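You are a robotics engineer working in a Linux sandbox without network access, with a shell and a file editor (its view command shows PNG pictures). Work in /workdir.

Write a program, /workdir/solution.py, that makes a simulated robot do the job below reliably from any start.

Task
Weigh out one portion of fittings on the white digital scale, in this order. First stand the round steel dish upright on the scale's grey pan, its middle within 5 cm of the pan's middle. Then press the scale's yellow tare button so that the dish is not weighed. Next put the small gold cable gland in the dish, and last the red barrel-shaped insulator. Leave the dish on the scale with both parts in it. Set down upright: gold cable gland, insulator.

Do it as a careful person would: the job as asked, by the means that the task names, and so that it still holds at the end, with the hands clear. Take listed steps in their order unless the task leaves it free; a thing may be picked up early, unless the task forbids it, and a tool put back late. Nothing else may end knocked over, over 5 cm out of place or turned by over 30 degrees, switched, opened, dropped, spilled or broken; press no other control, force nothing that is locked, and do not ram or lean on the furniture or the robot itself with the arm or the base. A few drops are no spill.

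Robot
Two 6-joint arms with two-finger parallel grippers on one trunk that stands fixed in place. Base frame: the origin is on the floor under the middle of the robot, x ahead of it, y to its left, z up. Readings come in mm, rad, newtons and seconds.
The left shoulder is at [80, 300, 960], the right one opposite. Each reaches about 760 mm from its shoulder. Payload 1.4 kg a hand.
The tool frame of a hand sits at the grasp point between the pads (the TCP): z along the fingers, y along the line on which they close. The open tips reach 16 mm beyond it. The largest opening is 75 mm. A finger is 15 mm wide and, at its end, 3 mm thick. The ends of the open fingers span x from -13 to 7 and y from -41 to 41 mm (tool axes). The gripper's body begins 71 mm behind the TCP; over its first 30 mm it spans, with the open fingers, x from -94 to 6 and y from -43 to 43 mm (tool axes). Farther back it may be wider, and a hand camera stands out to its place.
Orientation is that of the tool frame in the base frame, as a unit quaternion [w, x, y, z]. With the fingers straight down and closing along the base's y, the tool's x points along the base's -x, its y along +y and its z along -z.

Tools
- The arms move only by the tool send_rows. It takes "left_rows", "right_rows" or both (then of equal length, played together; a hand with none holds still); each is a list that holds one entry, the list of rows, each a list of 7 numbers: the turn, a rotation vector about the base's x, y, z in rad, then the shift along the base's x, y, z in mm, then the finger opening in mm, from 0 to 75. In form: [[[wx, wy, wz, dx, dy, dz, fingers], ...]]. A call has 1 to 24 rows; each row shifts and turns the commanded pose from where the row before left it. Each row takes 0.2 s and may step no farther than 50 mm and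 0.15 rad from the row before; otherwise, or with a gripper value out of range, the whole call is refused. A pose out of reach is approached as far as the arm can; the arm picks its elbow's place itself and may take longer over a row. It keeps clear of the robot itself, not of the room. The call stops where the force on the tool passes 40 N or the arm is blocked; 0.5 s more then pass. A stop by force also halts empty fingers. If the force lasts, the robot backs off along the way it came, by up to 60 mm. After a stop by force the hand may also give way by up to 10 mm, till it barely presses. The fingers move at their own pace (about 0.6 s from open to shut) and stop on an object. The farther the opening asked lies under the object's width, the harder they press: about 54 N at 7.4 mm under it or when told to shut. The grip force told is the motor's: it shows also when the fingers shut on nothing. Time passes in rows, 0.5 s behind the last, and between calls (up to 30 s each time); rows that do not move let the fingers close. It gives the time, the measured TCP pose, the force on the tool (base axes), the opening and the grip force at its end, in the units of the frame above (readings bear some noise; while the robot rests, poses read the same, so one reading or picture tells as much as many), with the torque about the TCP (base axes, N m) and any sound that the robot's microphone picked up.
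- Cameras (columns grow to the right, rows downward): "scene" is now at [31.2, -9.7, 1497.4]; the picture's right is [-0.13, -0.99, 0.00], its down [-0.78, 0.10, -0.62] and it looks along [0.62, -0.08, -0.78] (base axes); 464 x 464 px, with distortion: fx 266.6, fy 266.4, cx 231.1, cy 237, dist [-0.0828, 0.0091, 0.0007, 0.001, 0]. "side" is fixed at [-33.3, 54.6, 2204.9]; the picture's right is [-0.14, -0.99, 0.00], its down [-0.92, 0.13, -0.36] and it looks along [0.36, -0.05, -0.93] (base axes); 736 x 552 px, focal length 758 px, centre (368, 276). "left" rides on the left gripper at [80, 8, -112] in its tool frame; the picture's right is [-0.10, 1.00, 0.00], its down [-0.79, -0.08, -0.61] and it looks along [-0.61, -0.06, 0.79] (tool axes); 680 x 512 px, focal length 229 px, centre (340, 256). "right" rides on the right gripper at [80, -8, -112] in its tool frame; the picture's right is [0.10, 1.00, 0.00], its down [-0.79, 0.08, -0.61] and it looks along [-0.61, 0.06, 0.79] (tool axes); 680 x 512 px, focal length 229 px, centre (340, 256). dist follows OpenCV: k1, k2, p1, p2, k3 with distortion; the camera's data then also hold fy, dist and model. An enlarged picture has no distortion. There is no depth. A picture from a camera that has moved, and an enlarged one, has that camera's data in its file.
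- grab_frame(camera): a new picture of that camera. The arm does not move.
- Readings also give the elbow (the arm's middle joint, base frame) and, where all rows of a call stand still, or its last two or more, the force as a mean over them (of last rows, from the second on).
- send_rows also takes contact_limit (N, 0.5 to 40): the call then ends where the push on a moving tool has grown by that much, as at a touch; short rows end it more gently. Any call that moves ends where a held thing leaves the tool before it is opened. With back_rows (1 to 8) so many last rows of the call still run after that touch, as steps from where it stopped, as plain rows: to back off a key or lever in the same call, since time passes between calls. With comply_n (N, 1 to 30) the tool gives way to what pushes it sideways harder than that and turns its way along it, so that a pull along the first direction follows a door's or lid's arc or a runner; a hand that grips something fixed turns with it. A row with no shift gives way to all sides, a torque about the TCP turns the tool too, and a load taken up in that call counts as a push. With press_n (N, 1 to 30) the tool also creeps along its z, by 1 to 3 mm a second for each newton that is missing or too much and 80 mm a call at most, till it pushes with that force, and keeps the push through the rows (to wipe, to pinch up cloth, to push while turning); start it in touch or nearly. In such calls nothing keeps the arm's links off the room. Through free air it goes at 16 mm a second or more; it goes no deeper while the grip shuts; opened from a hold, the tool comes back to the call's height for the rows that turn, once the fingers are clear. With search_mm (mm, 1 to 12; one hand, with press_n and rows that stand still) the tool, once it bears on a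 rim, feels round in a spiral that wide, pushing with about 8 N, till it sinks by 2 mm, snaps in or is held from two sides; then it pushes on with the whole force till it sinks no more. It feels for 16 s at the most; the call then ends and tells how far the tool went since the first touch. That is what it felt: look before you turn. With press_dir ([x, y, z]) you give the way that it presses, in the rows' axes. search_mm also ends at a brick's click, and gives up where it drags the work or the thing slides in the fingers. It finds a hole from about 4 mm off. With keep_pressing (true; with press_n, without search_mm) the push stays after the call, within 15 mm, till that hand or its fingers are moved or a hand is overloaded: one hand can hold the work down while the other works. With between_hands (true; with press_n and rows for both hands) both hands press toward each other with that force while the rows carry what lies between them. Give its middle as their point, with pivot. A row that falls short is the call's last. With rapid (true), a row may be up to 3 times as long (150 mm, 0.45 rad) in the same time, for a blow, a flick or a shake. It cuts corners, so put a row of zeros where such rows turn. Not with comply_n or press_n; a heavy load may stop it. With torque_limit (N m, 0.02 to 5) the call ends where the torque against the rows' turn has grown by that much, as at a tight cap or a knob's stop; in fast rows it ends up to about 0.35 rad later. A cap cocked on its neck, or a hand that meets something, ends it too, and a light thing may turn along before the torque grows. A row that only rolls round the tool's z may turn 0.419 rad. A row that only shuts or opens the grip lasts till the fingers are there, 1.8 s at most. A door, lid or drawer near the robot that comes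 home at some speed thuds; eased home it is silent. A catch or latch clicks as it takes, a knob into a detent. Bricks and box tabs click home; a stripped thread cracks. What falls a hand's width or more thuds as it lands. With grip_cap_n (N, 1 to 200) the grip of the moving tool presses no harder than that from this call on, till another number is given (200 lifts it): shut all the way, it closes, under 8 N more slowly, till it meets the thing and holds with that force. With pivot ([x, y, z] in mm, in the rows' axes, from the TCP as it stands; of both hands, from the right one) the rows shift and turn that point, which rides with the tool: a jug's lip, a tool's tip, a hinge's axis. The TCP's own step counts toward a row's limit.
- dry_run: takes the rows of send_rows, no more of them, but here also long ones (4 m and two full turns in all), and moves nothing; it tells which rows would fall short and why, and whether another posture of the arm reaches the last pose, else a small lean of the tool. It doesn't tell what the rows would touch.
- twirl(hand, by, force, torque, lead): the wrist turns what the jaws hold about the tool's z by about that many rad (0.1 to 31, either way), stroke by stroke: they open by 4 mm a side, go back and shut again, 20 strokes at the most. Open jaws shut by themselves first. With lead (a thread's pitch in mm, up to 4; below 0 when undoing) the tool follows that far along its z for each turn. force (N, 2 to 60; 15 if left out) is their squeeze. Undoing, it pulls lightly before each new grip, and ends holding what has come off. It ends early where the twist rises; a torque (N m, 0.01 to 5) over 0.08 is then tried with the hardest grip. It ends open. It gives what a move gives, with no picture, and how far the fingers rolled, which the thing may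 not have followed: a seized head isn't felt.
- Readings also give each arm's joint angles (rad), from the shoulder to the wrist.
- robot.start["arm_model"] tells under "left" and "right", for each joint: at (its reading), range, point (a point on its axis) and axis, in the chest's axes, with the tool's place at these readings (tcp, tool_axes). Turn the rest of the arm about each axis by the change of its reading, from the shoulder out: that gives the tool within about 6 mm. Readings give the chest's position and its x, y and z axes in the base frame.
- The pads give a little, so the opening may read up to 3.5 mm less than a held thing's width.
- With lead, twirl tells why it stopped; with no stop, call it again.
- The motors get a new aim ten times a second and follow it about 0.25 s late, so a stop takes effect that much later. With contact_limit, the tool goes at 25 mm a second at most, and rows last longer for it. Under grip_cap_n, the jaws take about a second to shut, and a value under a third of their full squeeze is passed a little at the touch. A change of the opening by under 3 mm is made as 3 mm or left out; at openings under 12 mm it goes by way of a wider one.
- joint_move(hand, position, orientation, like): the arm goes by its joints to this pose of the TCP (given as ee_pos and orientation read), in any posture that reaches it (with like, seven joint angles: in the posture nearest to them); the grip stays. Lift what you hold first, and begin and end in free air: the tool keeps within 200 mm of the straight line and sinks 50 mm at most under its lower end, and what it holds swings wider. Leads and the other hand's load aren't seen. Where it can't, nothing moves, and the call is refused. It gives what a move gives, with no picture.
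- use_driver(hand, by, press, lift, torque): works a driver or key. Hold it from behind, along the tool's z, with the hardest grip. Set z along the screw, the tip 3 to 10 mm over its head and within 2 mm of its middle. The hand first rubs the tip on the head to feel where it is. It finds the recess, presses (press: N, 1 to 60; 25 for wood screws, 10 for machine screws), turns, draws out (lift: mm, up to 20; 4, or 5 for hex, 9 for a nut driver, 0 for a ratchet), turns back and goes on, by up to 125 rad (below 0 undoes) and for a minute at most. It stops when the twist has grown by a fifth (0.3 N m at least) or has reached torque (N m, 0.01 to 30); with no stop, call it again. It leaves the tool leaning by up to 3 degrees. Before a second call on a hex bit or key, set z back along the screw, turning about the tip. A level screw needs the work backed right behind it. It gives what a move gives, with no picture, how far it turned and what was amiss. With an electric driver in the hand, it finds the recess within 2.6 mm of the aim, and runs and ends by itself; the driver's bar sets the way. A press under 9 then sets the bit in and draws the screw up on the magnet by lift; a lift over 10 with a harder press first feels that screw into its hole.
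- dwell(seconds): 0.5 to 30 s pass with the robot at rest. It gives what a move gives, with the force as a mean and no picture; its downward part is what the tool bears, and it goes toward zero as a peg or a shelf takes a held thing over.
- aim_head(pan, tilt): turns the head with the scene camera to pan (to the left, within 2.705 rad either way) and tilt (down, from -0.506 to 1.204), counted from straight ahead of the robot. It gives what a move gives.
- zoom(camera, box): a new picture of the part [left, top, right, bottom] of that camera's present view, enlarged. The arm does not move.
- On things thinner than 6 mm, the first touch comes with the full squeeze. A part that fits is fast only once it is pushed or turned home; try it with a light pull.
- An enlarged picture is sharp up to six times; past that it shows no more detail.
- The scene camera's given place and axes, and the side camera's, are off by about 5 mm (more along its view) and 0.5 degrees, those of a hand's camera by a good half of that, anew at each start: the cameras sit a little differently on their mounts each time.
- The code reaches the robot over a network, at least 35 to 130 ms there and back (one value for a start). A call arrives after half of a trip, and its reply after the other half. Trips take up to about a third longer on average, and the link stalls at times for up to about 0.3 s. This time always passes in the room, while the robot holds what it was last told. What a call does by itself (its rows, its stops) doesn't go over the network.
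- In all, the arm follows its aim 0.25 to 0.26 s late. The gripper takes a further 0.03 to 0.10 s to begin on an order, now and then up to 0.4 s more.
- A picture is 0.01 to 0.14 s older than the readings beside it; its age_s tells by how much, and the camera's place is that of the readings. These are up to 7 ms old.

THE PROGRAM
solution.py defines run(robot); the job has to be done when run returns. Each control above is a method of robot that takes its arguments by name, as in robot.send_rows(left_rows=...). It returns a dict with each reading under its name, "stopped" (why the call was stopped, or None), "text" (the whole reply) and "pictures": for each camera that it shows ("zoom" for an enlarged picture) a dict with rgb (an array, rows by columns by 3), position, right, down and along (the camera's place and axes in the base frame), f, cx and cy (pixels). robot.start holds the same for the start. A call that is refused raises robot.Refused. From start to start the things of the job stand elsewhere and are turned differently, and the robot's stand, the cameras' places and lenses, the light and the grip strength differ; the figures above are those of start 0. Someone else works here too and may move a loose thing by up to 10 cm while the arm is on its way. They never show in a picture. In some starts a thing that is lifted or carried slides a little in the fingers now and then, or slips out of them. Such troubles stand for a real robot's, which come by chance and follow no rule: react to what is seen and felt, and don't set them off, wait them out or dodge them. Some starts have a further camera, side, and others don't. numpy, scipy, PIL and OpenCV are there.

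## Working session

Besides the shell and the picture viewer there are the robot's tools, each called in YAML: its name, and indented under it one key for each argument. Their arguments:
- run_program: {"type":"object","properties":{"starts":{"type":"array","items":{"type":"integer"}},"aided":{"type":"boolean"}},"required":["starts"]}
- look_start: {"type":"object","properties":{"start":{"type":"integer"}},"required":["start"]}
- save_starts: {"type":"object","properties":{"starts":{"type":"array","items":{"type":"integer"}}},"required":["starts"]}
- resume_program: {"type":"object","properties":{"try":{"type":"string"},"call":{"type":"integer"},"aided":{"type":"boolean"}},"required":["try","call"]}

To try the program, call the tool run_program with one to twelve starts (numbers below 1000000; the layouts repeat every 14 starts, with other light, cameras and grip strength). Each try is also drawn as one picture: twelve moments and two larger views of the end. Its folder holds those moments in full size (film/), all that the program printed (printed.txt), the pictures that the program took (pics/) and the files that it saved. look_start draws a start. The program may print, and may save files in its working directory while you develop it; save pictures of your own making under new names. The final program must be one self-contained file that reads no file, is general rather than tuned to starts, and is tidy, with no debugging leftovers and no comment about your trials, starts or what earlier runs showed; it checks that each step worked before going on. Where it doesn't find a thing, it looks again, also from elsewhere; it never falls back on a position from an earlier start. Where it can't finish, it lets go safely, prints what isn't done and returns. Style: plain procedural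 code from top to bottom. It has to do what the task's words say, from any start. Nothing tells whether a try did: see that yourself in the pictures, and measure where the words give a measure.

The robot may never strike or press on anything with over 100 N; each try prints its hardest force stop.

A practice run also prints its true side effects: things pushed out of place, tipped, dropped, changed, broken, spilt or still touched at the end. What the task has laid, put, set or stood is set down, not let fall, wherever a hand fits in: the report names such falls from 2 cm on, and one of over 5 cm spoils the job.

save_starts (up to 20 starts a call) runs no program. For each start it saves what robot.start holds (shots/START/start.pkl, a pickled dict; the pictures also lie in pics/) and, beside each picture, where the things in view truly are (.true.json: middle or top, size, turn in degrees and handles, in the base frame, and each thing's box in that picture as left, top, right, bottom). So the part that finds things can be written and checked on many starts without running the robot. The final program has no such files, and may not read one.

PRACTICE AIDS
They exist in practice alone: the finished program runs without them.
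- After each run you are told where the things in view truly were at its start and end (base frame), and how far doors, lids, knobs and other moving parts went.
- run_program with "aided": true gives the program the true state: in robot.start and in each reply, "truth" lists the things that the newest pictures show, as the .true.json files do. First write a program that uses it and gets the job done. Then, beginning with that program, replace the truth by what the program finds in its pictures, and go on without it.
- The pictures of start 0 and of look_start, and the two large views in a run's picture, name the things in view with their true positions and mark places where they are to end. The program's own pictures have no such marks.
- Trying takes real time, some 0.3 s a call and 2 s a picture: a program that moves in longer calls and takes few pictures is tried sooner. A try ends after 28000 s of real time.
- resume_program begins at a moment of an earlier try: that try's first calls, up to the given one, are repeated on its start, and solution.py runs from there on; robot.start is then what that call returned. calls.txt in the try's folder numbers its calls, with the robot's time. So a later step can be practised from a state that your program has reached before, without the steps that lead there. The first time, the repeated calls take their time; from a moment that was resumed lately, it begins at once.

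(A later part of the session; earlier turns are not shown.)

run_program:
  starts: [0,1,2,3,4,5,8,9,10,11]
  aided: true

```text
start 0: the program ran to its end; ended at 247 s after 164 calls; force stops 0; side effects: none; picture: runs/012_start0/film.png
truly, at the start (base frame, mm): steel parts dish middle [499.0, 116.0, 881.0], turned 106.0 degrees; counting scale pan top [599.0, -150.0, 957.0], turned -90.0 degrees; counting scale tare button middle [433.0, -175.0, 914.0], slid to -0.0 (shut 0.0, open 4.0); gold cable gland middle [347.0, -229.0, 877.0], turned -179.0 degrees; parts dish top [499.0, 116.0, 874.0], turned 106.0 degrees; busbar insulator middle [367.0, 83.0, 880.0], turned 150.0 degrees; article dial middle [429.0, -245.0, 892.0], turned to 0.0 degrees (shut 0.0, open 120.0); terminal block middle [415.0, -420.0, 885.0], turned -90.0 degrees; terminal block middle [415.0, -470.0, 885.0], turned -90.0 degrees; terminal block middle [415.0, -520.0, 885.0], turned -90.0 degrees; store counter second drawer middle [538.0, -375.0, 735.0], slid to 0.0 (shut 0.0, open 360.0); counting scale middle [589.0, -150.0, 908.0], turned -90.0 degrees; white-tab relay middle [379.0, -630.0, 888.0], turned -90.0 degrees; store counter first drawer middle [538.0, 575.0, 735.0], slid to 0.0 (shut 0.0, open 360.0); booking dial middle [735.0, 380.0, 898.0], turned to 0.0 degrees (shut 0.0, open 120.0); white-tab relay middle [379.0, -685.0, 888.0], turned -90.0 degrees
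truly, at the end (base frame, mm): steel parts dish middle [598.0, -144.0, 978.0], turned 125.0 degrees; counting scale pan top [599.0, -150.0, 957.0], turned -90.0 degrees; counting scale tare button middle [433.0, -175.0, 914.0], slid to -0.0 (shut 0.0, open 4.0); gold cable gland middle [633.0, -153.0, 988.0], turned 129.0 degrees; parts dish top [598.0, -144.0, 971.0], turned 125.0 degrees; busbar insulator middle [580.0, -141.0, 991.0], turned 114.0 degrees; terminal block middle [415.0, -420.0, 885.0], turned -90.0 degrees; terminal block middle [415.0, -370.0, 885.0], turned -90.0 degrees; terminal block middle [415.0, -470.0, 885.0], turned -90.0 degrees; terminal block middle [415.0, -520.0, 885.0], turned -90.0 degrees; article dial middle [429.0, -245.0, 892.0], turned to 0.0 degrees (shut 0.0, open 120.0); white-tab relay middle [379.0, -630.0, 888.0], turned -90.0 degrees; white-tab relay middle [379.0, -685.0, 888.0], turned -90.0 degrees; ticket printer print button middle [625.0, -550.0, 966.0], slid to -0.0 (shut 0.0, open 4.0); white-tab relay middle [379.0, -740.0, 888.0], turned -90.0 degrees; store counter second drawer middle [538.0, -375.0, 735.0], slid to 0.0 (shut 0.0, open 360.0)
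truly, parts that move: counting scale tare button slides from 0 (shut) to 4 (open) mm: -0 at the start, -0 to 4 on the way, -0 at the end; article dial turns from 0 (shut) to 120 (open) degrees: 0 at the start, 0 to 0 on the way, 0 at the end; store counter second drawer slides from 0 (shut) to 360 (open) mm: 0 at the start, 0 to 0 on the way, 0 at the end; store counter first drawer slides from 0 (shut) to 360 (open) mm: 0 at the start, 0 to 0 on the way, 0 at the end; booking dial turns from 0 (shut) to 120 (open) degrees: 0 at the start, 0 to 0 on the way, 0 at the end; ticket printer print button slides from 0 (shut) to 4 (open) mm: -0 at the start, -0 to -0 on the way, -0 at the end
Trying again: let go on purpose.
The job is done.

start 1: the program ran to its end; ended at 234 s after 160 calls; force stops 0; side effects: none; picture: runs/012_start1/film.png
truly, at the start (base frame, mm): steel parts dish middle [507.0, 110.0, 881.0], turned -62.0 degrees; counting scale pan top [685.0, -157.0, 957.0], turned -90.0 degrees; counting scale tare button middle [519.0, -182.0, 914.0], slid to -0.0 (shut 0.0, open 4.0); gold cable gland middle [474.0, -177.0, 877.0], turned -157.0 degrees; parts dish top [507.0, 110.0, 874.0], turned -62.0 degrees; busbar insulator middle [440.0, -107.0, 880.0], turned -157.0 degrees; article dial middle [515.0, -252.0, 892.0], turned to 0.0 degrees (shut 0.0, open 120.0); terminal block middle [465.0, -420.0, 885.0], turned -90.0 degrees; terminal block middle [465.0, -470.0, 885.0], turned -90.0 degrees; terminal block middle [465.0, -520.0, 885.0], turned -90.0 degrees; store counter second drawer middle [588.0, -425.0, 735.0], slid to 0.0 (shut 0.0, open 360.0); terminal block middle [465.0, -570.0, 885.0], turned -90.0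 degrees; counting scale middle [675.0, -157.0, 908.0], turned -90.0 degrees; store counter first drawer middle [588.0, 525.0, 735.0], slid to 0.0 (shut 0.0, open 360.0); booking dial middle [785.0, 330.0, 898.0], turned to -0.0 degrees (shut 0.0, open 120.0); ticket printer print button middle [675.0, -600.0, 966.0], slid to -0.0 (shut 0.0, open 4.0)
truly, at the end (base frame, mm): steel parts dish middle [647.0, -166.0, 978.0], turned -111.0 degrees; counting scale pan top [685.0, -157.0, 957.0], turned -90.0 degrees; counting scale tare button middle [519.0, -182.0, 914.0], slid to -0.0 (shut 0.0, open 4.0); gold cable gland middle [655.0, -135.0, 988.0], turned -167.0 degrees; parts dish top [647.0, -166.0, 971.0], turned -111.0 degrees; busbar insulator middle [637.0, -180.0, 991.0], turned -163.0 degrees; terminal block middle [465.0, -420.0, 885.0], turned -90.0 degrees; terminal block middle [465.0, -470.0, 885.0], turned -90.0 degrees; terminal block middle [465.0, -520.0, 885.0], turned -90.0 degrees; terminal block middle [465.0, -570.0, 885.0], turned -90.0 degrees; article dial middle [515.0, -252.0, 892.0], turned to 0.0 degrees (shut 0.0, open 120.0); white-tab relay middle [465.0, -637.0, 888.0], turned -90.0 degrees; white-tab relay middle [465.0, -692.0, 888.0], turned -90.0 degrees; white-tab relay middle [465.0, -747.0, 888.0], turned -90.0 degrees; ticket printer print button middle [675.0, -600.0, 966.0], slid to -0.0 (shut 0.0, open 4.0); store counter second drawer middle [588.0, -425.0, 735.0], slid to 0.0 (shut 0.0, open 360.0)
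truly, parts that move: counting scale tare button slides from 0 (shut) to 4 (open) mm: -0 at the start, -0 to 3.1 on the way, -0 at the end; article dial turns from 0 (shut) to 120 (open) degrees: 0 at the start, 0 to 0 on the way, 0 at the end; store counter second drawer slides from 0 (shut) to 360 (open) mm: 0 at the start, 0 to 0 on the way, 0 at the end; store counter first drawer slides from 0 (shut) to 360 (open) mm: 0 at the start, 0 to 0 on the way, 0 at the end; booking dial turns from 0 (shut) to 120 (open) degrees: -0 at the start, -0 to -0 on the way, -0 at the end; ticket printer print button slides from 0 (shut) to 4 (open) mm: -0 at the start, -0 to -0 on the way, -0 at the end
Trying again: let go on purpose.
The job is done.

start 2: the program ran to its end; ended at 227 s after 151 calls; force stops 0; side effects: none; picture: runs/012_start2/film.png
truly, at the start (base frame, mm): steel parts dish middle [510.0, 449.0, 881.0], turned -37.0 degrees; counting scale pan top [683.0, 150.0, 957.0], turned -90.0 degrees; counting scale tare button middle [517.0, 125.0, 914.0], slid to -0.0 (shut 0.0, open 4.0); gold cable gland middle [397.0, 73.0, 877.0], turned -155.0 degrees; parts dish top [510.0, 449.0, 874.0], turned -37.0 degrees; busbar insulator middle [464.0, 224.0, 880.0], turned 146.0 degrees; terminal block middle [415.0, -220.0, 885.0], turned -90.0 degrees; white-tab relay middle [463.0, -330.0, 888.0], turned -90.0 degrees; terminal block middle [415.0, -170.0, 885.0], turned -90.0 degrees; white-tab relay middle [463.0, -385.0, 888.0], turned -90.0 degrees; white-tab relay middle [463.0, -440.0, 888.0], turned -90.0 degrees; terminal block middle [415.0, -120.0, 885.0], turned -90.0 degrees; terminal block middle [415.0, -70.0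, 885.0], turned -90.0 degrees; ticket printer print button middle [625.0, -250.0, 966.0], slid to -0.0 (shut 0.0, open 4.0); ticket printer middle [665.0, -250.0, 910.0], turned -90.0 degrees; store counter second drawer middle [538.0, -75.0, 735.0], slid to 0.0 (shut 0.0, open 360.0)
truly, at the end (base frame, mm): steel parts dish middle [652.0, 160.0, 978.0], turned -71.0 degrees; counting scale pan top [683.0, 150.0, 957.0], turned -90.0 degrees; counting scale tare button middle [517.0, 125.0, 914.0], slid to -0.0 (shut 0.0, open 4.0); gold cable gland middle [673.0, 187.0, 988.0], turned -131.0 degrees; parts dish top [652.0, 160.0, 971.0], turned -71.0 degrees; busbar insulator middle [639.0, 148.0, 991.0], turned 153.0 degrees; white-tab relay middle [463.0, -385.0, 888.0], turned -90.0 degrees; white-tab relay middle [463.0, -440.0, 888.0], turned -90.0 degrees; white-tab relay middle [463.0, -330.0, 888.0], turned -90.0 degrees; terminal block middle [415.0, -220.0, 885.0], turned -90.0 degrees; terminal block middle [415.0, -170.0, 885.0], turned -90.0 degrees; terminal block middle [415.0, -120.0, 885.0], turned -90.0 degrees; ticket printer print button middle [625.0, -250.0, 966.0], slid to -0.0 (shut 0.0, open 4.0); terminal block middle [415.0, -70.0, 885.0], turned -90.0 degrees; lug drawer middle [-23.0, -583.0, 864.0], slid to 0.0 (shut 0.0, open 208.0); ticket printer middle [665.0, -250.0, 910.0], turned -90.0 degrees
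truly, parts that move: counting scale tare button slides from 0 (shut) to 4 (open) mm: -0 at the start, -0 to 3.9 on the way, -0 at the end; ticket printer print button slides from 0 (shut) to 4 (open) mm: -0 at the start, -0 to -0 on the way, -0 at the end; store counter second drawer slides from 0 (shut) to 360 (open) mm: 0 at the start, 0 to 0 on the way, 0 at the end; lug drawer slides from 0 (shut) to 208 (open) mm: 0 at the start, 0 to 0 on the way, 0 at the end; article dial turns from 0 (shut) to 120 (open) degrees: 0 at the start, 0 to 0 on the way, 0 at the end; booking dial turns from 0 (shut) to 120 (open) degrees: -0 at the start, -0 to -0 on the way, -0 at the end
Trying again: let go on purpose.
The job is done.

start 3: the program ran to its end; ended at 304 s after 180 calls; force stops 0; side effects: none; picture: runs/012_start3/film.png
truly, at the start (base frame, mm): steel parts dish middle [585.0, 225.0, 881.0], turned -132.0 degrees; counting scale pan top [685.0, -49.0, 957.0], turned -90.0 degrees; counting scale tare button middle [519.0, -74.0, 914.0], slid to -0.0 (shut 0.0, open 4.0); gold cable gland middle [451.0, -95.0, 877.0], turned -132.0 degrees; parts dish top [585.0, 225.0, 874.0], turned -132.0 degrees; busbar insulator middle [448.0, 12.0, 880.0], turned 149.0 degrees; terminal block middle [465.0, -320.0, 885.0], turned -90.0 degrees; terminal block middle [465.0, -370.0, 885.0], turned -90.0 degrees; terminal block middle [465.0, -420.0, 885.0], turned -90.0 degrees; terminal block middle [465.0, -470.0, 885.0], turned -90.0 degrees; article dial middle [515.0, -144.0, 892.0], turned to 0.0 degrees (shut 0.0, open 120.0); white-tab relay middle [465.0, -529.0, 888.0], turned -90.0 degrees; store counter second drawer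 middle [588.0, -325.0, 735.0], slid to 0.0 (shut 0.0, open 360.0); white-tab relay middle [465.0, -584.0, 888.0], turned -90.0 degrees; ticket printer print button middle [675.0, -500.0, 966.0], slid to -0.0 (shut 0.0, open 4.0); ticket printer middle [715.0, -500.0, 910.0], turned -90.0 degrees
truly, at the end (base frame, mm): steel parts dish middle [658.0, -48.0, 978.0], turned -117.0 degrees; counting scale pan top [685.0, -49.0, 957.0], turned -90.0 degrees; counting scale tare button middle [519.0, -74.0, 914.0], slid to -0.0 (shut 0.0, open 4.0); gold cable gland middle [683.0, -74.0, 988.0], turned -145.0 degrees; parts dish top [658.0, -48.0, 971.0], turned -117.0 degrees; busbar insulator middle [642.0, -54.0, 991.0], turned 75.0 degrees; terminal block middle [465.0, -420.0, 885.0], turned -90.0 degrees; terminal block middle [465.0, -370.0, 885.0], turned -90.0 degrees; terminal block middle [465.0, -470.0, 885.0], turned -90.0 degrees; terminal block middle [465.0, -320.0, 885.0], turned -90.0 degrees; white-tab relay middle [465.0, -529.0, 888.0], turned -90.0 degrees; white-tab relay middle [465.0, -584.0, 888.0], turned -90.0 degrees; white-tab relay middle [465.0, -639.0, 888.0], turned -90.0 degrees; article dial middle [515.0, -144.0, 892.0], turned to 0.0 degrees (shut 0.0, open 120.0); ticket printer print button middle [675.0, -500.0, 966.0], slid to -0.0 (shut 0.0, open 4.0); ticket printer middle [715.0, -500.0, 910.0], turned -90.0 degrees
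truly, parts that move: counting scale tare button slides from 0 (shut) to 4 (open) mm: -0 at the start, -0 to 4 on the way, -0 at the end; article dial turns from 0 (shut) to 120 (open) degrees: 0 at the start, 0 to 0 on the way, 0 at the end; store counter second drawer slides from 0 (shut) to 360 (open) mm: 0 at the start, 0 to 0 on the way, 0 at the end; ticket printer print button slides from 0 (shut) to 4 (open) mm: -0 at the start, -0 to -0 on the way, -0 at the end; booking dial turns from 0 (shut) to 120 (open) degrees: 0 at the start, 0 to 0 on the way, 0 at the end
Trying again: let go on purpose.
Trying again: the right hand was stopped: stopped in row 8 (right hand): the held thing left the tool; the commanded pose is now the measured one.
The job is done.

start 4: the program ran to its end; ended at 250 s after 175 calls; force stops 0; side effects: none; picture: runs/012_start4/film.png
truly, at the start (base frame, mm): steel parts dish middle [572.0, 157.0, 881.0], turned 157.0 degrees; counting scale pan top [635.0, -192.0, 957.0], turned -90.0 degrees; counting scale tare button middle [469.0, -217.0, 914.0], slid to -0.0 (shut 0.0, open 4.0); gold cable gland middle [347.0, -192.0, 877.0], turned -178.0 degrees; parts dish top [572.0, 157.0, 874.0], turned 157.0 degrees; busbar insulator middle [434.0, -161.0, 880.0], turned 105.0 degrees; terminal block middle [415.0, -370.0, 885.0], turned -90.0 degrees; article dial middle [465.0, -287.0, 892.0], turned to 0.0 degrees (shut 0.0, open 120.0); terminal block middle [415.0, -420.0, 885.0], turned -90.0 degrees; terminal block middle [415.0, -470.0, 885.0], turned -90.0 degrees; terminal block middle [415.0, -520.0, 885.0], turned -90.0 degrees; store counter second drawer middle [538.0, -375.0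, 735.0], slid to 0.0 (shut 0.0, open 360.0); counting scale middle [625.0, -192.0, 908.0], turned -90.0 degrees; store counter first drawer middle [538.0, 575.0, 735.0], slid to 0.0 (shut 0.0, open 360.0); booking dial middle [735.0, 380.0, 898.0], turned to -0.0 degrees (shut 0.0, open 120.0); white-tab relay middle [415.0, -672.0, 888.0], turned -90.0 degrees
truly, at the end (base frame, mm): steel parts dish middle [641.0, -183.0, 978.0], turned 140.0 degrees; counting scale pan top [635.0, -192.0, 957.0], turned -90.0 degrees; counting scale tare button middle [469.0, -217.0, 914.0], slid to -0.0 (shut 0.0, open 4.0); gold cable gland middle [651.0, -152.0, 988.0], turned -136.0 degrees; parts dish top [641.0, -183.0, 971.0], turned 140.0 degrees; busbar insulator middle [629.0, -200.0, 991.0], turned 105.0 degrees; terminal block middle [415.0, -420.0, 885.0], turned -90.0 degrees; terminal block middle [415.0, -370.0, 885.0], turned -90.0 degrees; terminal block middle [415.0, -470.0, 885.0], turned -90.0 degrees; terminal block middle [415.0, -520.0, 885.0], turned -90.0 degrees; article dial middle [465.0, -287.0, 892.0], turned to 0.0 degrees (shut 0.0, open 120.0); white-tab relay middle [415.0, -672.0, 888.0], turned -90.0 degrees; ticket printer print button middle [625.0, -550.0, 966.0], slid to -0.0 (shut 0.0, open 4.0); white-tab relay middle [415.0, -727.0, 888.0], turned -90.0 degrees; store counter second drawer middle [538.0, -375.0, 735.0], slid to 0.0 (shut 0.0, open 360.0); ticket printer middle [665.0, -550.0, 910.0], turned -90.0 degrees
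truly, parts that move: counting scale tare button slides from 0 (shut) to 4 (open) mm: -0 at the start, -0 to 3.3 on the way, -0 at the end; article dial turns from 0 (shut) to 120 (open) degrees: 0 at the start, 0 to 0 on the way, 0 at the end; store counter second drawer slides from 0 (shut) to 360 (open) mm: 0 at the start, 0 to 0 on the way, 0 at the end; store counter first drawer slides from 0 (shut) to 360 (open) mm: 0 at the start, 0 to 0 on the way, 0 at the end; booking dial turns from 0 (shut) to 120 (open) degrees: -0 at the start, -0 to -0 on the way, -0 at the end; ticket printer print button slides from 0 (shut) to 4 (open) mm: -0 at the start, -0 to -0 on the way, -0 at the end
Trying again: let go on purpose.
The job is done.

start 5: the program ran to its end; ended at 282 s after 188 calls; force stops 0; side effects: none; picture: runs/012_start5/film.png
truly, at the start (base frame, mm): steel parts dish middle [550.0, 22.0, 881.0], turned -171.0 degrees; counting scale pan top [666.0, -250.0, 957.0], turned -90.0 degrees; counting scale tare button middle [500.0, -275.0, 914.0], slid to -0.0 (shut 0.0, open 4.0); gold cable gland middle [441.0, -373.0, 877.0], turned 131.0 degrees; parts dish top [550.0, 22.0, 874.0], turned -171.0 degrees; busbar insulator middle [434.0, -189.0, 880.0], turned 99.0 degrees; terminal block middle [415.0, -470.0, 885.0], turned -90.0 degrees; terminal block middle [415.0, -520.0, 885.0], turned -90.0 degrees; terminal block middle [415.0, -570.0, 885.0], turned -90.0 degrees; counting scale middle [656.0, -250.0, 908.0], turned -90.0 degrees; store counter second drawer middle [538.0, -475.0, 735.0], slid to 0.0 (shut 0.0, open 360.0); store counter first drawer middle [538.0, 475.0, 735.0], slid to 0.0 (shut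 0.0, open 360.0); terminal block middle [415.0, -620.0, 885.0], turned -90.0 degrees; booking dial middle [735.0, 280.0, 898.0], turned to 0.0 degrees (shut 0.0, open 120.0); job tray middle [535.0, 650.0, 890.0], turned -90.0 degrees; ticket printer print button middle [625.0, -650.0, 966.0], slid to -0.0 (shut 0.0, open 4.0)
truly, at the end (base frame, mm): steel parts dish middle [671.0, -248.0, 978.0], turned 164.0 degrees; counting scale pan top [666.0, -250.0, 957.0], turned -90.0 degrees; counting scale tare button middle [500.0, -275.0, 914.0], slid to -0.0 (shut 0.0, open 4.0); gold cable gland middle [672.0, -217.0, 988.0], turned -172.0 degrees; parts dish top [671.0, -248.0, 971.0], turned 164.0 degrees; busbar insulator middle [658.0, -264.0, 991.0], turned 92.0 degrees; terminal block middle [415.0, -470.0, 885.0], turned -90.0 degrees; terminal block middle [415.0, -520.0, 885.0], turned -90.0 degrees; terminal block middle [415.0, -570.0, 885.0], turned -90.0 degrees; article dial middle [496.0, -345.0, 892.0], turned to 0.0 degrees (shut 0.0, open 120.0); terminal block middle [415.0, -620.0, 885.0], turned -90.0 degrees; white-tab relay middle [446.0, -730.0, 888.0], turned -90.0 degrees; job tray middle [535.0, 650.0, 890.0], turned -90.0 degrees; ticket printer print button middle [625.0, -650.0, 966.0], slid to -0.0 (shut 0.0, open 4.0); store counter second drawer middle [538.0, -475.0, 735.0], slid to 0.0 (shut 0.0, open 360.0); store counter first drawer middle [538.0, 475.0, 735.0], slid to 0.0 (shut 0.0, open 360.0)
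truly, parts that move: counting scale tare button slides from 0 (shut) to 4 (open) mm: -0 at the start, -0 to 3.6 on the way, -0 at the end; store counter second drawer slides from 0 (shut) to 360 (open) mm: 0 at the start, 0 to 0 on the way, 0 at the end; store counter first drawer slides from 0 (shut) to 360 (open) mm: 0 at the start, 0 to 0 on the way, 0 at the end; booking dial turns from 0 (shut) to 120 (open) degrees: 0 at the start, 0 to 0 on the way, 0 at the end; ticket printer print button slides from 0 (shut) to 4 (open) mm: -0 at the start, -0 to -0 on the way, -0 at the end; article dial turns from 0 (shut) to 120 (open) degrees: 0 at the start, 0 to 0 on the way, 0 at the end
Trying again: let go on purpose.
The job is done.

start 8: the program ran to its end; ended at 237 s after 159 calls; force stops 0; side effects: none; picture: runs/012_start8/film.png
truly, at the start (base frame, mm): steel parts dish middle [580.0, 124.0, 881.0], turned -156.0 degrees; counting scale pan top [635.0, -147.0, 957.0], turned -90.0 degrees; counting scale tare button middle [469.0, -172.0, 914.0], slid to -0.0 (shut 0.0, open 4.0); gold cable gland middle [410.0, -94.0, 877.0], turned 75.0 degrees; parts dish top [580.0, 124.0, 874.0], turned -156.0 degrees; busbar insulator middle [373.0, -164.0, 880.0], turned -11.0 degrees; terminal block middle [415.0, -420.0, 885.0], turned -90.0 degrees; article dial middle [465.0, -242.0, 892.0], turned to 0.0 degrees (shut 0.0, open 120.0); terminal block middle [415.0, -470.0, 885.0], turned -90.0 degrees; terminal block middle [415.0, -520.0, 885.0], turned -90.0 degrees; terminal block middle [415.0, -570.0, 885.0], turned -90.0 degrees; store counter first drawer middle [538.0, 525.0, 735.0], slid to 0.0 (shut 0.0, open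 360.0); store counter second drawer middle [538.0, -425.0, 735.0], slid to 0.0 (shut 0.0, open 360.0); booking dial middle [735.0, 330.0, 898.0], turned to 0.0 degrees (shut 0.0, open 120.0); counting scale middle [625.0, -147.0, 908.0], turned -90.0 degrees; job tray middle [535.0, 700.0, 890.0], turned -90.0 degrees
truly, at the end (base frame, mm): steel parts dish middle [644.0, -144.0, 978.0], turned -168.0 degrees; counting scale pan top [635.0, -147.0, 957.0], turned -90.0 degrees; counting scale tare button middle [469.0, -172.0, 914.0], slid to -0.0 (shut 0.0, open 4.0); gold cable gland middle [669.0, -170.0, 988.0], turned 70.0 degrees; parts dish top [644.0, -144.0, 971.0], turned -168.0 degrees; busbar insulator middle [631.0, -143.0, 991.0], turned -16.0 degrees; terminal block middle [415.0, -420.0, 885.0], turned -90.0 degrees; terminal block middle [415.0, -470.0, 885.0], turned -90.0 degrees; terminal block middle [415.0, -520.0, 885.0], turned -90.0 degrees; terminal block middle [415.0, -570.0, 885.0], turned -90.0 degrees; article dial middle [465.0, -242.0, 892.0], turned to 0.0 degrees (shut 0.0, open 120.0); white-tab relay middle [415.0, -627.0, 888.0], turned -90.0 degrees; white-tab relay middle [415.0, -682.0, 888.0], turned -90.0 degrees; white-tab relay middle [415.0, -737.0, 888.0], turned -90.0 degrees; ticket printer print button middle [625.0, -600.0, 966.0], slid to -0.0 (shut 0.0, open 4.0); store counter second drawer middle [538.0, -425.0, 735.0], slid to 0.0 (shut 0.0, open 360.0)
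truly, parts that move: counting scale tare button slides from 0 (shut) to 4 (open) mm: -0 at the start, -0 to 2.8 on the way, -0 at the end; article dial turns from 0 (shut) to 120 (open) degrees: 0 at the start, 0 to 0 on the way, 0 at the end; store counter first drawer slides from 0 (shut) to 360 (open) mm: 0 at the start, 0 to 0 on the way, 0 at the end; store counter second drawer slides from 0 (shut) to 360 (open) mm: 0 at the start, 0 to 0 on the way, 0 at the end; booking dial turns from 0 (shut) to 120 (open) degrees: 0 at the start, 0 to 0 on the way, 0 at the end; ticket printer print button slides from 0 (shut) to 4 (open) mm: -0 at the start, -0 to -0 on the way, -0 at the end
Trying again: let go on purpose.
The job is done.

start 9: the program ran to its end; ended at 255 s after 163 calls; force stops 0; side effects: gland gold tipped; picture: runs/012_start9/film.png
truly, at the start (base frame, mm): steel parts dish middle [466.0, 78.0, 881.0], turned 142.0 degrees; counting scale pan top [645.0, -250.0, 957.0], turned -90.0 degrees; counting scale tare button middle [479.0, -275.0, 914.0], slid to -0.0 (shut 0.0, open 4.0); gold cable gland middle [420.0, -216.0, 877.0], turned -6.0 degrees; parts dish top [466.0, 78.0, 874.0], turned 142.0 degrees; busbar insulator middle [427.0, -68.0, 880.0], turned -180.0 degrees; article dial middle [475.0, -345.0, 892.0], turned to 0.0 degrees (shut 0.0, open 120.0); terminal block middle [465.0, -470.0, 885.0], turned -90.0 degrees; terminal block middle [465.0, -520.0, 885.0], turned -90.0 degrees; store counter first drawer middle [588.0, 475.0, 735.0], slid to 0.0 (shut 0.0, open 360.0); terminal block middle [465.0, -570.0, 885.0], turned -90.0 degrees; counting scale middle [635.0, -250.0, 908.0],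 turned -90.0 degrees; terminal block middle [465.0, -620.0, 885.0], turned -90.0 degrees; store counter second drawer middle [588.0, -475.0, 735.0], slid to 0.0 (shut 0.0, open 360.0); booking dial middle [785.0, 280.0, 898.0], turned to 0.0 degrees (shut 0.0, open 120.0); job tray middle [585.0, 650.0, 890.0], turned -90.0 degrees
truly, at the end (base frame, mm): steel parts dish middle [655.0, -251.0, 978.0], turned 107.0 degrees; counting scale pan top [645.0, -250.0, 957.0], turned -90.0 degrees; counting scale tare button middle [479.0, -275.0, 914.0], slid to -0.0 (shut 0.0, open 4.0); gold cable gland middle [703.0, -29.0, 874.0], turned 110.0 degrees; parts dish top [655.0, -251.0, 971.0], turned 107.0 degrees; busbar insulator middle [427.0, -68.0, 880.0], turned -180.0 degrees; terminal block middle [465.0, -470.0, 885.0], turned -90.0 degrees; article dial middle [475.0, -345.0, 892.0], turned to 0.0 degrees (shut 0.0, open 120.0); terminal block middle [465.0, -520.0, 885.0], turned -90.0 degrees; terminal block middle [465.0, -570.0, 885.0], turned -90.0 degrees; terminal block middle [465.0, -620.0, 885.0], turned -90.0 degrees; white-tab relay middle [425.0, -730.0, 888.0], turned -90.0 degrees; counting scale middle [635.0, -250.0, 908.0], turned -90.0 degrees; job tray middle [585.0, 650.0, 890.0], turned -90.0 degrees; white-tab relay middle [425.0, -785.0, 888.0], turned -90.0 degrees; store counter first drawer middle [588.0, 475.0, 735.0], slid to 0.0 (shut 0.0, open 360.0)
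truly, parts that move: counting scale tare button slides from 0 (shut) to 4 (open) mm: -0 at the start, -0 to 3.8 on the way, -0 at the end; article dial turns from 0 (shut) to 120 (open) degrees: 0 at the start, 0 to 0 on the way, 0 at the end; store counter first drawer slides from 0 (shut) to 360 (open) mm: 0 at the start, 0 to 0 on the way, 0 at the end; store counter second drawer slides from 0 (shut) to 360 (open) mm: 0 at the start, 0 to 0 on the way, 0 at the end; booking dial turns from 0 (shut) to 120 (open) degrees: 0 at the start, 0 to 0 on the way, 0 at the end; ticket printer print button slides from 0 (shut) to 4 (open) mm: -0 at the start, -0 to -0 on the way, -0 at the end
Trying again: the right hand was stopped: stopped in row 10 (right hand): the held thing left the tool; the commanded pose is now the measured one.
Trying again: the right hand was stopped: stopped in row 7 (right hand): the held thing left the tool; the commanded pose is now the measured one.
Trying again: the right hand was stopped: stopped in row 7 (right hand): the held thing left the tool; the commanded pose is now the measured one.
Trying again: let go on purpose.
Trying again: no hand can take the fallen gland.
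Giving up: no hand can bring the gland to its place.
Not done: stand the gland in the dish; stand the insulator in the dish.

start 10: the program ran to its end; ended at 254 s after 172 calls; force stops 0; side effects: insulator a is still touched; insulator a was dropped, not set down; picture: runs/012_start10/film.png
truly, at the start (base frame, mm): steel parts dish middle [546.0, 155.0, 881.0], turned -90.0 degrees; counting scale pan top [635.0, -191.0, 957.0], turned -90.0 degrees; gold cable gland middle [377.0, -244.0, 877.0], turned -159.0 degrees; parts dish top [546.0, 155.0, 874.0], turned -90.0 degrees; busbar insulator middle [389.0, -19.0, 880.0], turned 56.0 degrees; terminal block middle [415.0, -370.0, 885.0], turned -90.0 degrees; article dial middle [465.0, -286.0, 892.0], turned to 0.0 degrees (shut 0.0, open 120.0); terminal block middle [415.0, -420.0, 885.0], turned -90.0 degrees; terminal block middle [415.0, -470.0, 885.0], turned -90.0 degrees; terminal block middle [415.0, -520.0, 885.0], turned -90.0 degrees; store counter second drawer middle [538.0, -375.0, 735.0], slid to 0.0 (shut 0.0, open 360.0); counting scale middle [625.0, -191.0, 908.0], turned -90.0 degrees; store counter first drawer middle [538.0, 575.0, 735.0], slid to 0.0 (shut 0.0, open 360.0); booking dial middle [735.0, 380.0, 898.0], turned to -0.0 degrees (shut 0.0, open 120.0); white-tab relay middle [415.0, -671.0, 888.0], turned -90.0 degrees; ticket printer print button middle [625.0, -550.0, 966.0], slid to -0.0 (shut 0.0, open 4.0)
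truly, at the end (base frame, mm): steel parts dish middle [636.0, -188.0, 978.0], turned -122.0 degrees; counting scale pan top [635.0, -191.0, 957.0], turned -90.0 degrees; counting scale tare button middle [469.0, -216.0, 914.0], slid to -0.0 (shut 0.0, open 4.0); gold cable gland middle [651.0, -161.0, 988.0], turned 165.0 degrees; parts dish top [636.0, -188.0, 971.0], turned -122.0 degrees; busbar insulator middle [46.0, -97.0, 160.0], turned 41.0 degrees; terminal block middle [415.0, -420.0, 885.0], turned -90.0 degrees; terminal block middle [415.0, -370.0, 885.0], turned -90.0 degrees; terminal block middle [415.0, -470.0, 885.0], turned -90.0 degrees; terminal block middle [415.0, -520.0, 885.0], turned -90.0 degrees; article dial middle [465.0, -286.0, 892.0], turned to 0.0 degrees (shut 0.0, open 120.0); white-tab relay middle [415.0, -671.0, 888.0], turned -90.0 degrees; ticket printer print button middle [625.0, -550.0, 966.0], slid to -0.0 (shut 0.0, open 4.0); white-tab relay middle [415.0, -726.0, 888.0], turned -90.0 degrees; store counter second drawer middle [538.0, -375.0, 735.0], slid to 0.0 (shut 0.0, open 360.0); ticket printer middle [665.0, -550.0, 910.0], turned -90.0 degrees
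truly, parts that move: article dial turns from 0 (shut) to 120 (open) degrees: 0 at the start, 0 to 0 on the way, 0 at the end; store counter second drawer slides from 0 (shut) to 360 (open) mm: 0 at the start, 0 to 0 on the way, 0 at the end; store counter first drawer slides from 0 (shut) to 360 (open) mm: 0 at the start, 0 to 0 on the way, 0 at the end; booking dial turns from 0 (shut) to 120 (open) degrees: -0 at the start, -0 to -0 on the way, -0 at the end; ticket printer print button slides from 0 (shut) to 4 (open) mm: -0 at the start, -0 to -0 on the way, -0 at the end; counting scale tare button slides from 0 (shut) to 4 (open) mm: -0 at the start, -0 to 4 on the way, -0 at the end; ticket roll cover turns from 0 (shut) to 95 (open) degrees: -0 at the start, -0 to -0 on the way, -0 at the end; terminal drawer slides from 0 (shut) to 208 (open) mm: 0 at the start, 0 to 0 on the way, 0 at the end
Trying again: let go on purpose.
Giving up: the insulator is nowhere to be seen.
Not done: stand the insulator in the dish.

start 11: the program ran to its end; ended at 201 s after 128 calls; force stops 0; side effects: gland gold tipped; gland gold was dropped, not set down; gold cable gland was let fall 6 cm into its place; picture: runs/012_start11/film.png
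truly, at the start (base frame, mm): steel parts dish middle [578.0, 55.0, 881.0], turned -167.0 degrees; counting scale pan top [634.0, -200.0, 957.0], turned -90.0 degrees; counting scale tare button middle [468.0, -225.0, 914.0], slid to -0.0 (shut 0.0, open 4.0); gold cable gland middle [405.0, -252.0, 877.0], turned -12.0 degrees; parts dish top [578.0, 55.0, 874.0], turned -167.0 degrees; busbar insulator middle [424.0, -119.0, 880.0], turned 24.0 degrees; article dial middle [464.0, -295.0, 892.0], turned to 0.0 degrees (shut 0.0, open 120.0); terminal block middle [465.0, -420.0, 885.0], turned -90.0 degrees; terminal block middle [465.0, -470.0, 885.0], turned -90.0 degrees; terminal block middle [465.0, -520.0, 885.0], turned -90.0 degrees; terminal block middle [465.0, -570.0, 885.0], turned -90.0 degrees; store counter first drawer middle [588.0, 525.0, 735.0], slid to 0.0 (shut 0.0, open 360.0); counting scale middle [624.0, -200.0, 908.0], turned -90.0 degrees; store counter second drawer middle [588.0, -425.0, 735.0], slid to 0.0 (shut 0.0, open 360.0); booking dial middle [785.0, 330.0, 898.0], turned to 0.0 degrees (shut 0.0, open 120.0); white-tab relay middle [414.0, -680.0, 888.0], turned -90.0 degrees
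truly, at the end (base frame, mm): steel parts dish middle [638.0, -196.0, 978.0], turned 174.0 degrees; counting scale pan top [634.0, -200.0, 957.0], turned -90.0 degrees; counting scale tare button middle [468.0, -225.0, 914.0], slid to -0.0 (shut 0.0, open 4.0); gold cable gland middle [602.0, -176.0, 985.0], turned -2.0 degrees; parts dish top [638.0, -196.0, 971.0], turned 174.0 degrees; busbar insulator middle [424.0, -119.0, 880.0], turned 24.0 degrees; terminal block middle [465.0, -420.0, 885.0], turned -90.0 degrees; terminal block middle [465.0, -470.0, 885.0], turned -90.0 degrees; article dial middle [464.0, -295.0, 892.0], turned to 0.0 degrees (shut 0.0, open 120.0); terminal block middle [465.0, -520.0, 885.0], turned -90.0 degrees; terminal block middle [465.0, -570.0, 885.0], turned -90.0 degrees; white-tab relay middle [414.0, -680.0, 888.0], turned -90.0 degrees; white-tab relay middle [414.0, -735.0, 888.0], turned -90.0 degrees; counting scale middle [624.0, -200.0, 908.0], turned -90.0 degrees; white-tab relay middle [414.0, -790.0, 888.0], turned -90.0 degrees; ticket printer print button middle [675.0, -600.0, 966.0], slid to -0.0 (shut 0.0, open 4.0)
truly, parts that move: counting scale tare button slides from 0 (shut) to 4 (open) mm: -0 at the start, -0 to 3.6 on the way, -0 at the end; article dial turns from 0 (shut) to 120 (open) degrees: 0 at the start, 0 to 0 on the way, 0 at the end; store counter first drawer slides from 0 (shut) to 360 (open) mm: 0 at the start, 0 to 0 on the way, 0 at the end; store counter second drawer slides from 0 (shut) to 360 (open) mm: 0 at the start, 0 to 0 on the way, 0 at the end; booking dial turns from 0 (shut) to 120 (open) degrees: 0 at the start, 0 to 0 on the way, 0 at the end; ticket printer print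 button slides from 0 (shut) to 4 (open) mm: -0 at the start, -0 to -0 on the way, -0 at the end
Trying again: let go on purpose.
Trying again: the gland is not where it was seen.
Trying again: no hand can take the fallen gland.
Giving up: no hand can bring the gland to its place.
Not done: stand the gland in the dish; stand the insulator in the dish.
```

```bash
cd /workdir && ls && ls src dev && wc -l src/*.py && cat dev/build.sh && cat dev/story.sh
```

```text
dev
pics
runs
shots
solution.py
src
start0
dev:
ba.py
base.py
build.sh
cam.py
colour.py
err.pkl
errfit.py
final_view.py
harness.py
hook.py
hook_tilt.py
inhand.py
kin.py
m1.png
m2.png
margins.py
margins2.py
mont.py
obs.pkl
panel.py
runpics.py
scen.py
skip.txt
slides.py
src_v1
src_v2
stiff.py
story.sh
sub.py
summ.py
testpart.py
testplan.py
testrim.py
tips.py

src:
10_head.py
20_motion.py
30_plan.py
40_camera.py
45_dish.py
47_parts.py
50_survey.py
60_steps.py
  214 src/10_head.py
  121 src/20_motion.py
  217 src/30_plan.py
  318 src/40_camera.py
   40 src/45_dish.py
  118 src/47_parts.py
  129 src/50_survey.py
  222 src/60_steps.py
 1379 total
cd /workdir; cat src/*.py > solution.py
[ "$1" = final ] || sed "s/@SKIP@/$(cat dev/skip.txt | tr '\n' ' ')/" dev/harness.py >> solution.py
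python3 -c "import ast;ast.parse(open('solution.py').read())"
f=runs/$1/log.txt
awk -v from="${2:-on purpose}" '$0~from{on=1} on' $f | grep "@@\|< things\|< plan_part\|< follow_part\|^! " | sed -E 's/from tcp.*//; s/yaw [-0-9.]+ //; s/dish: \[[^]]*\] \[[^]]*\] err \[[^]]*\]//; s/ +/ /g; s/way: \[[^]]*\], //; s/gold cable //; s/busbar //; s/, name: [a-z]+//' | cut -c1-210 | head -${3:-60}
```

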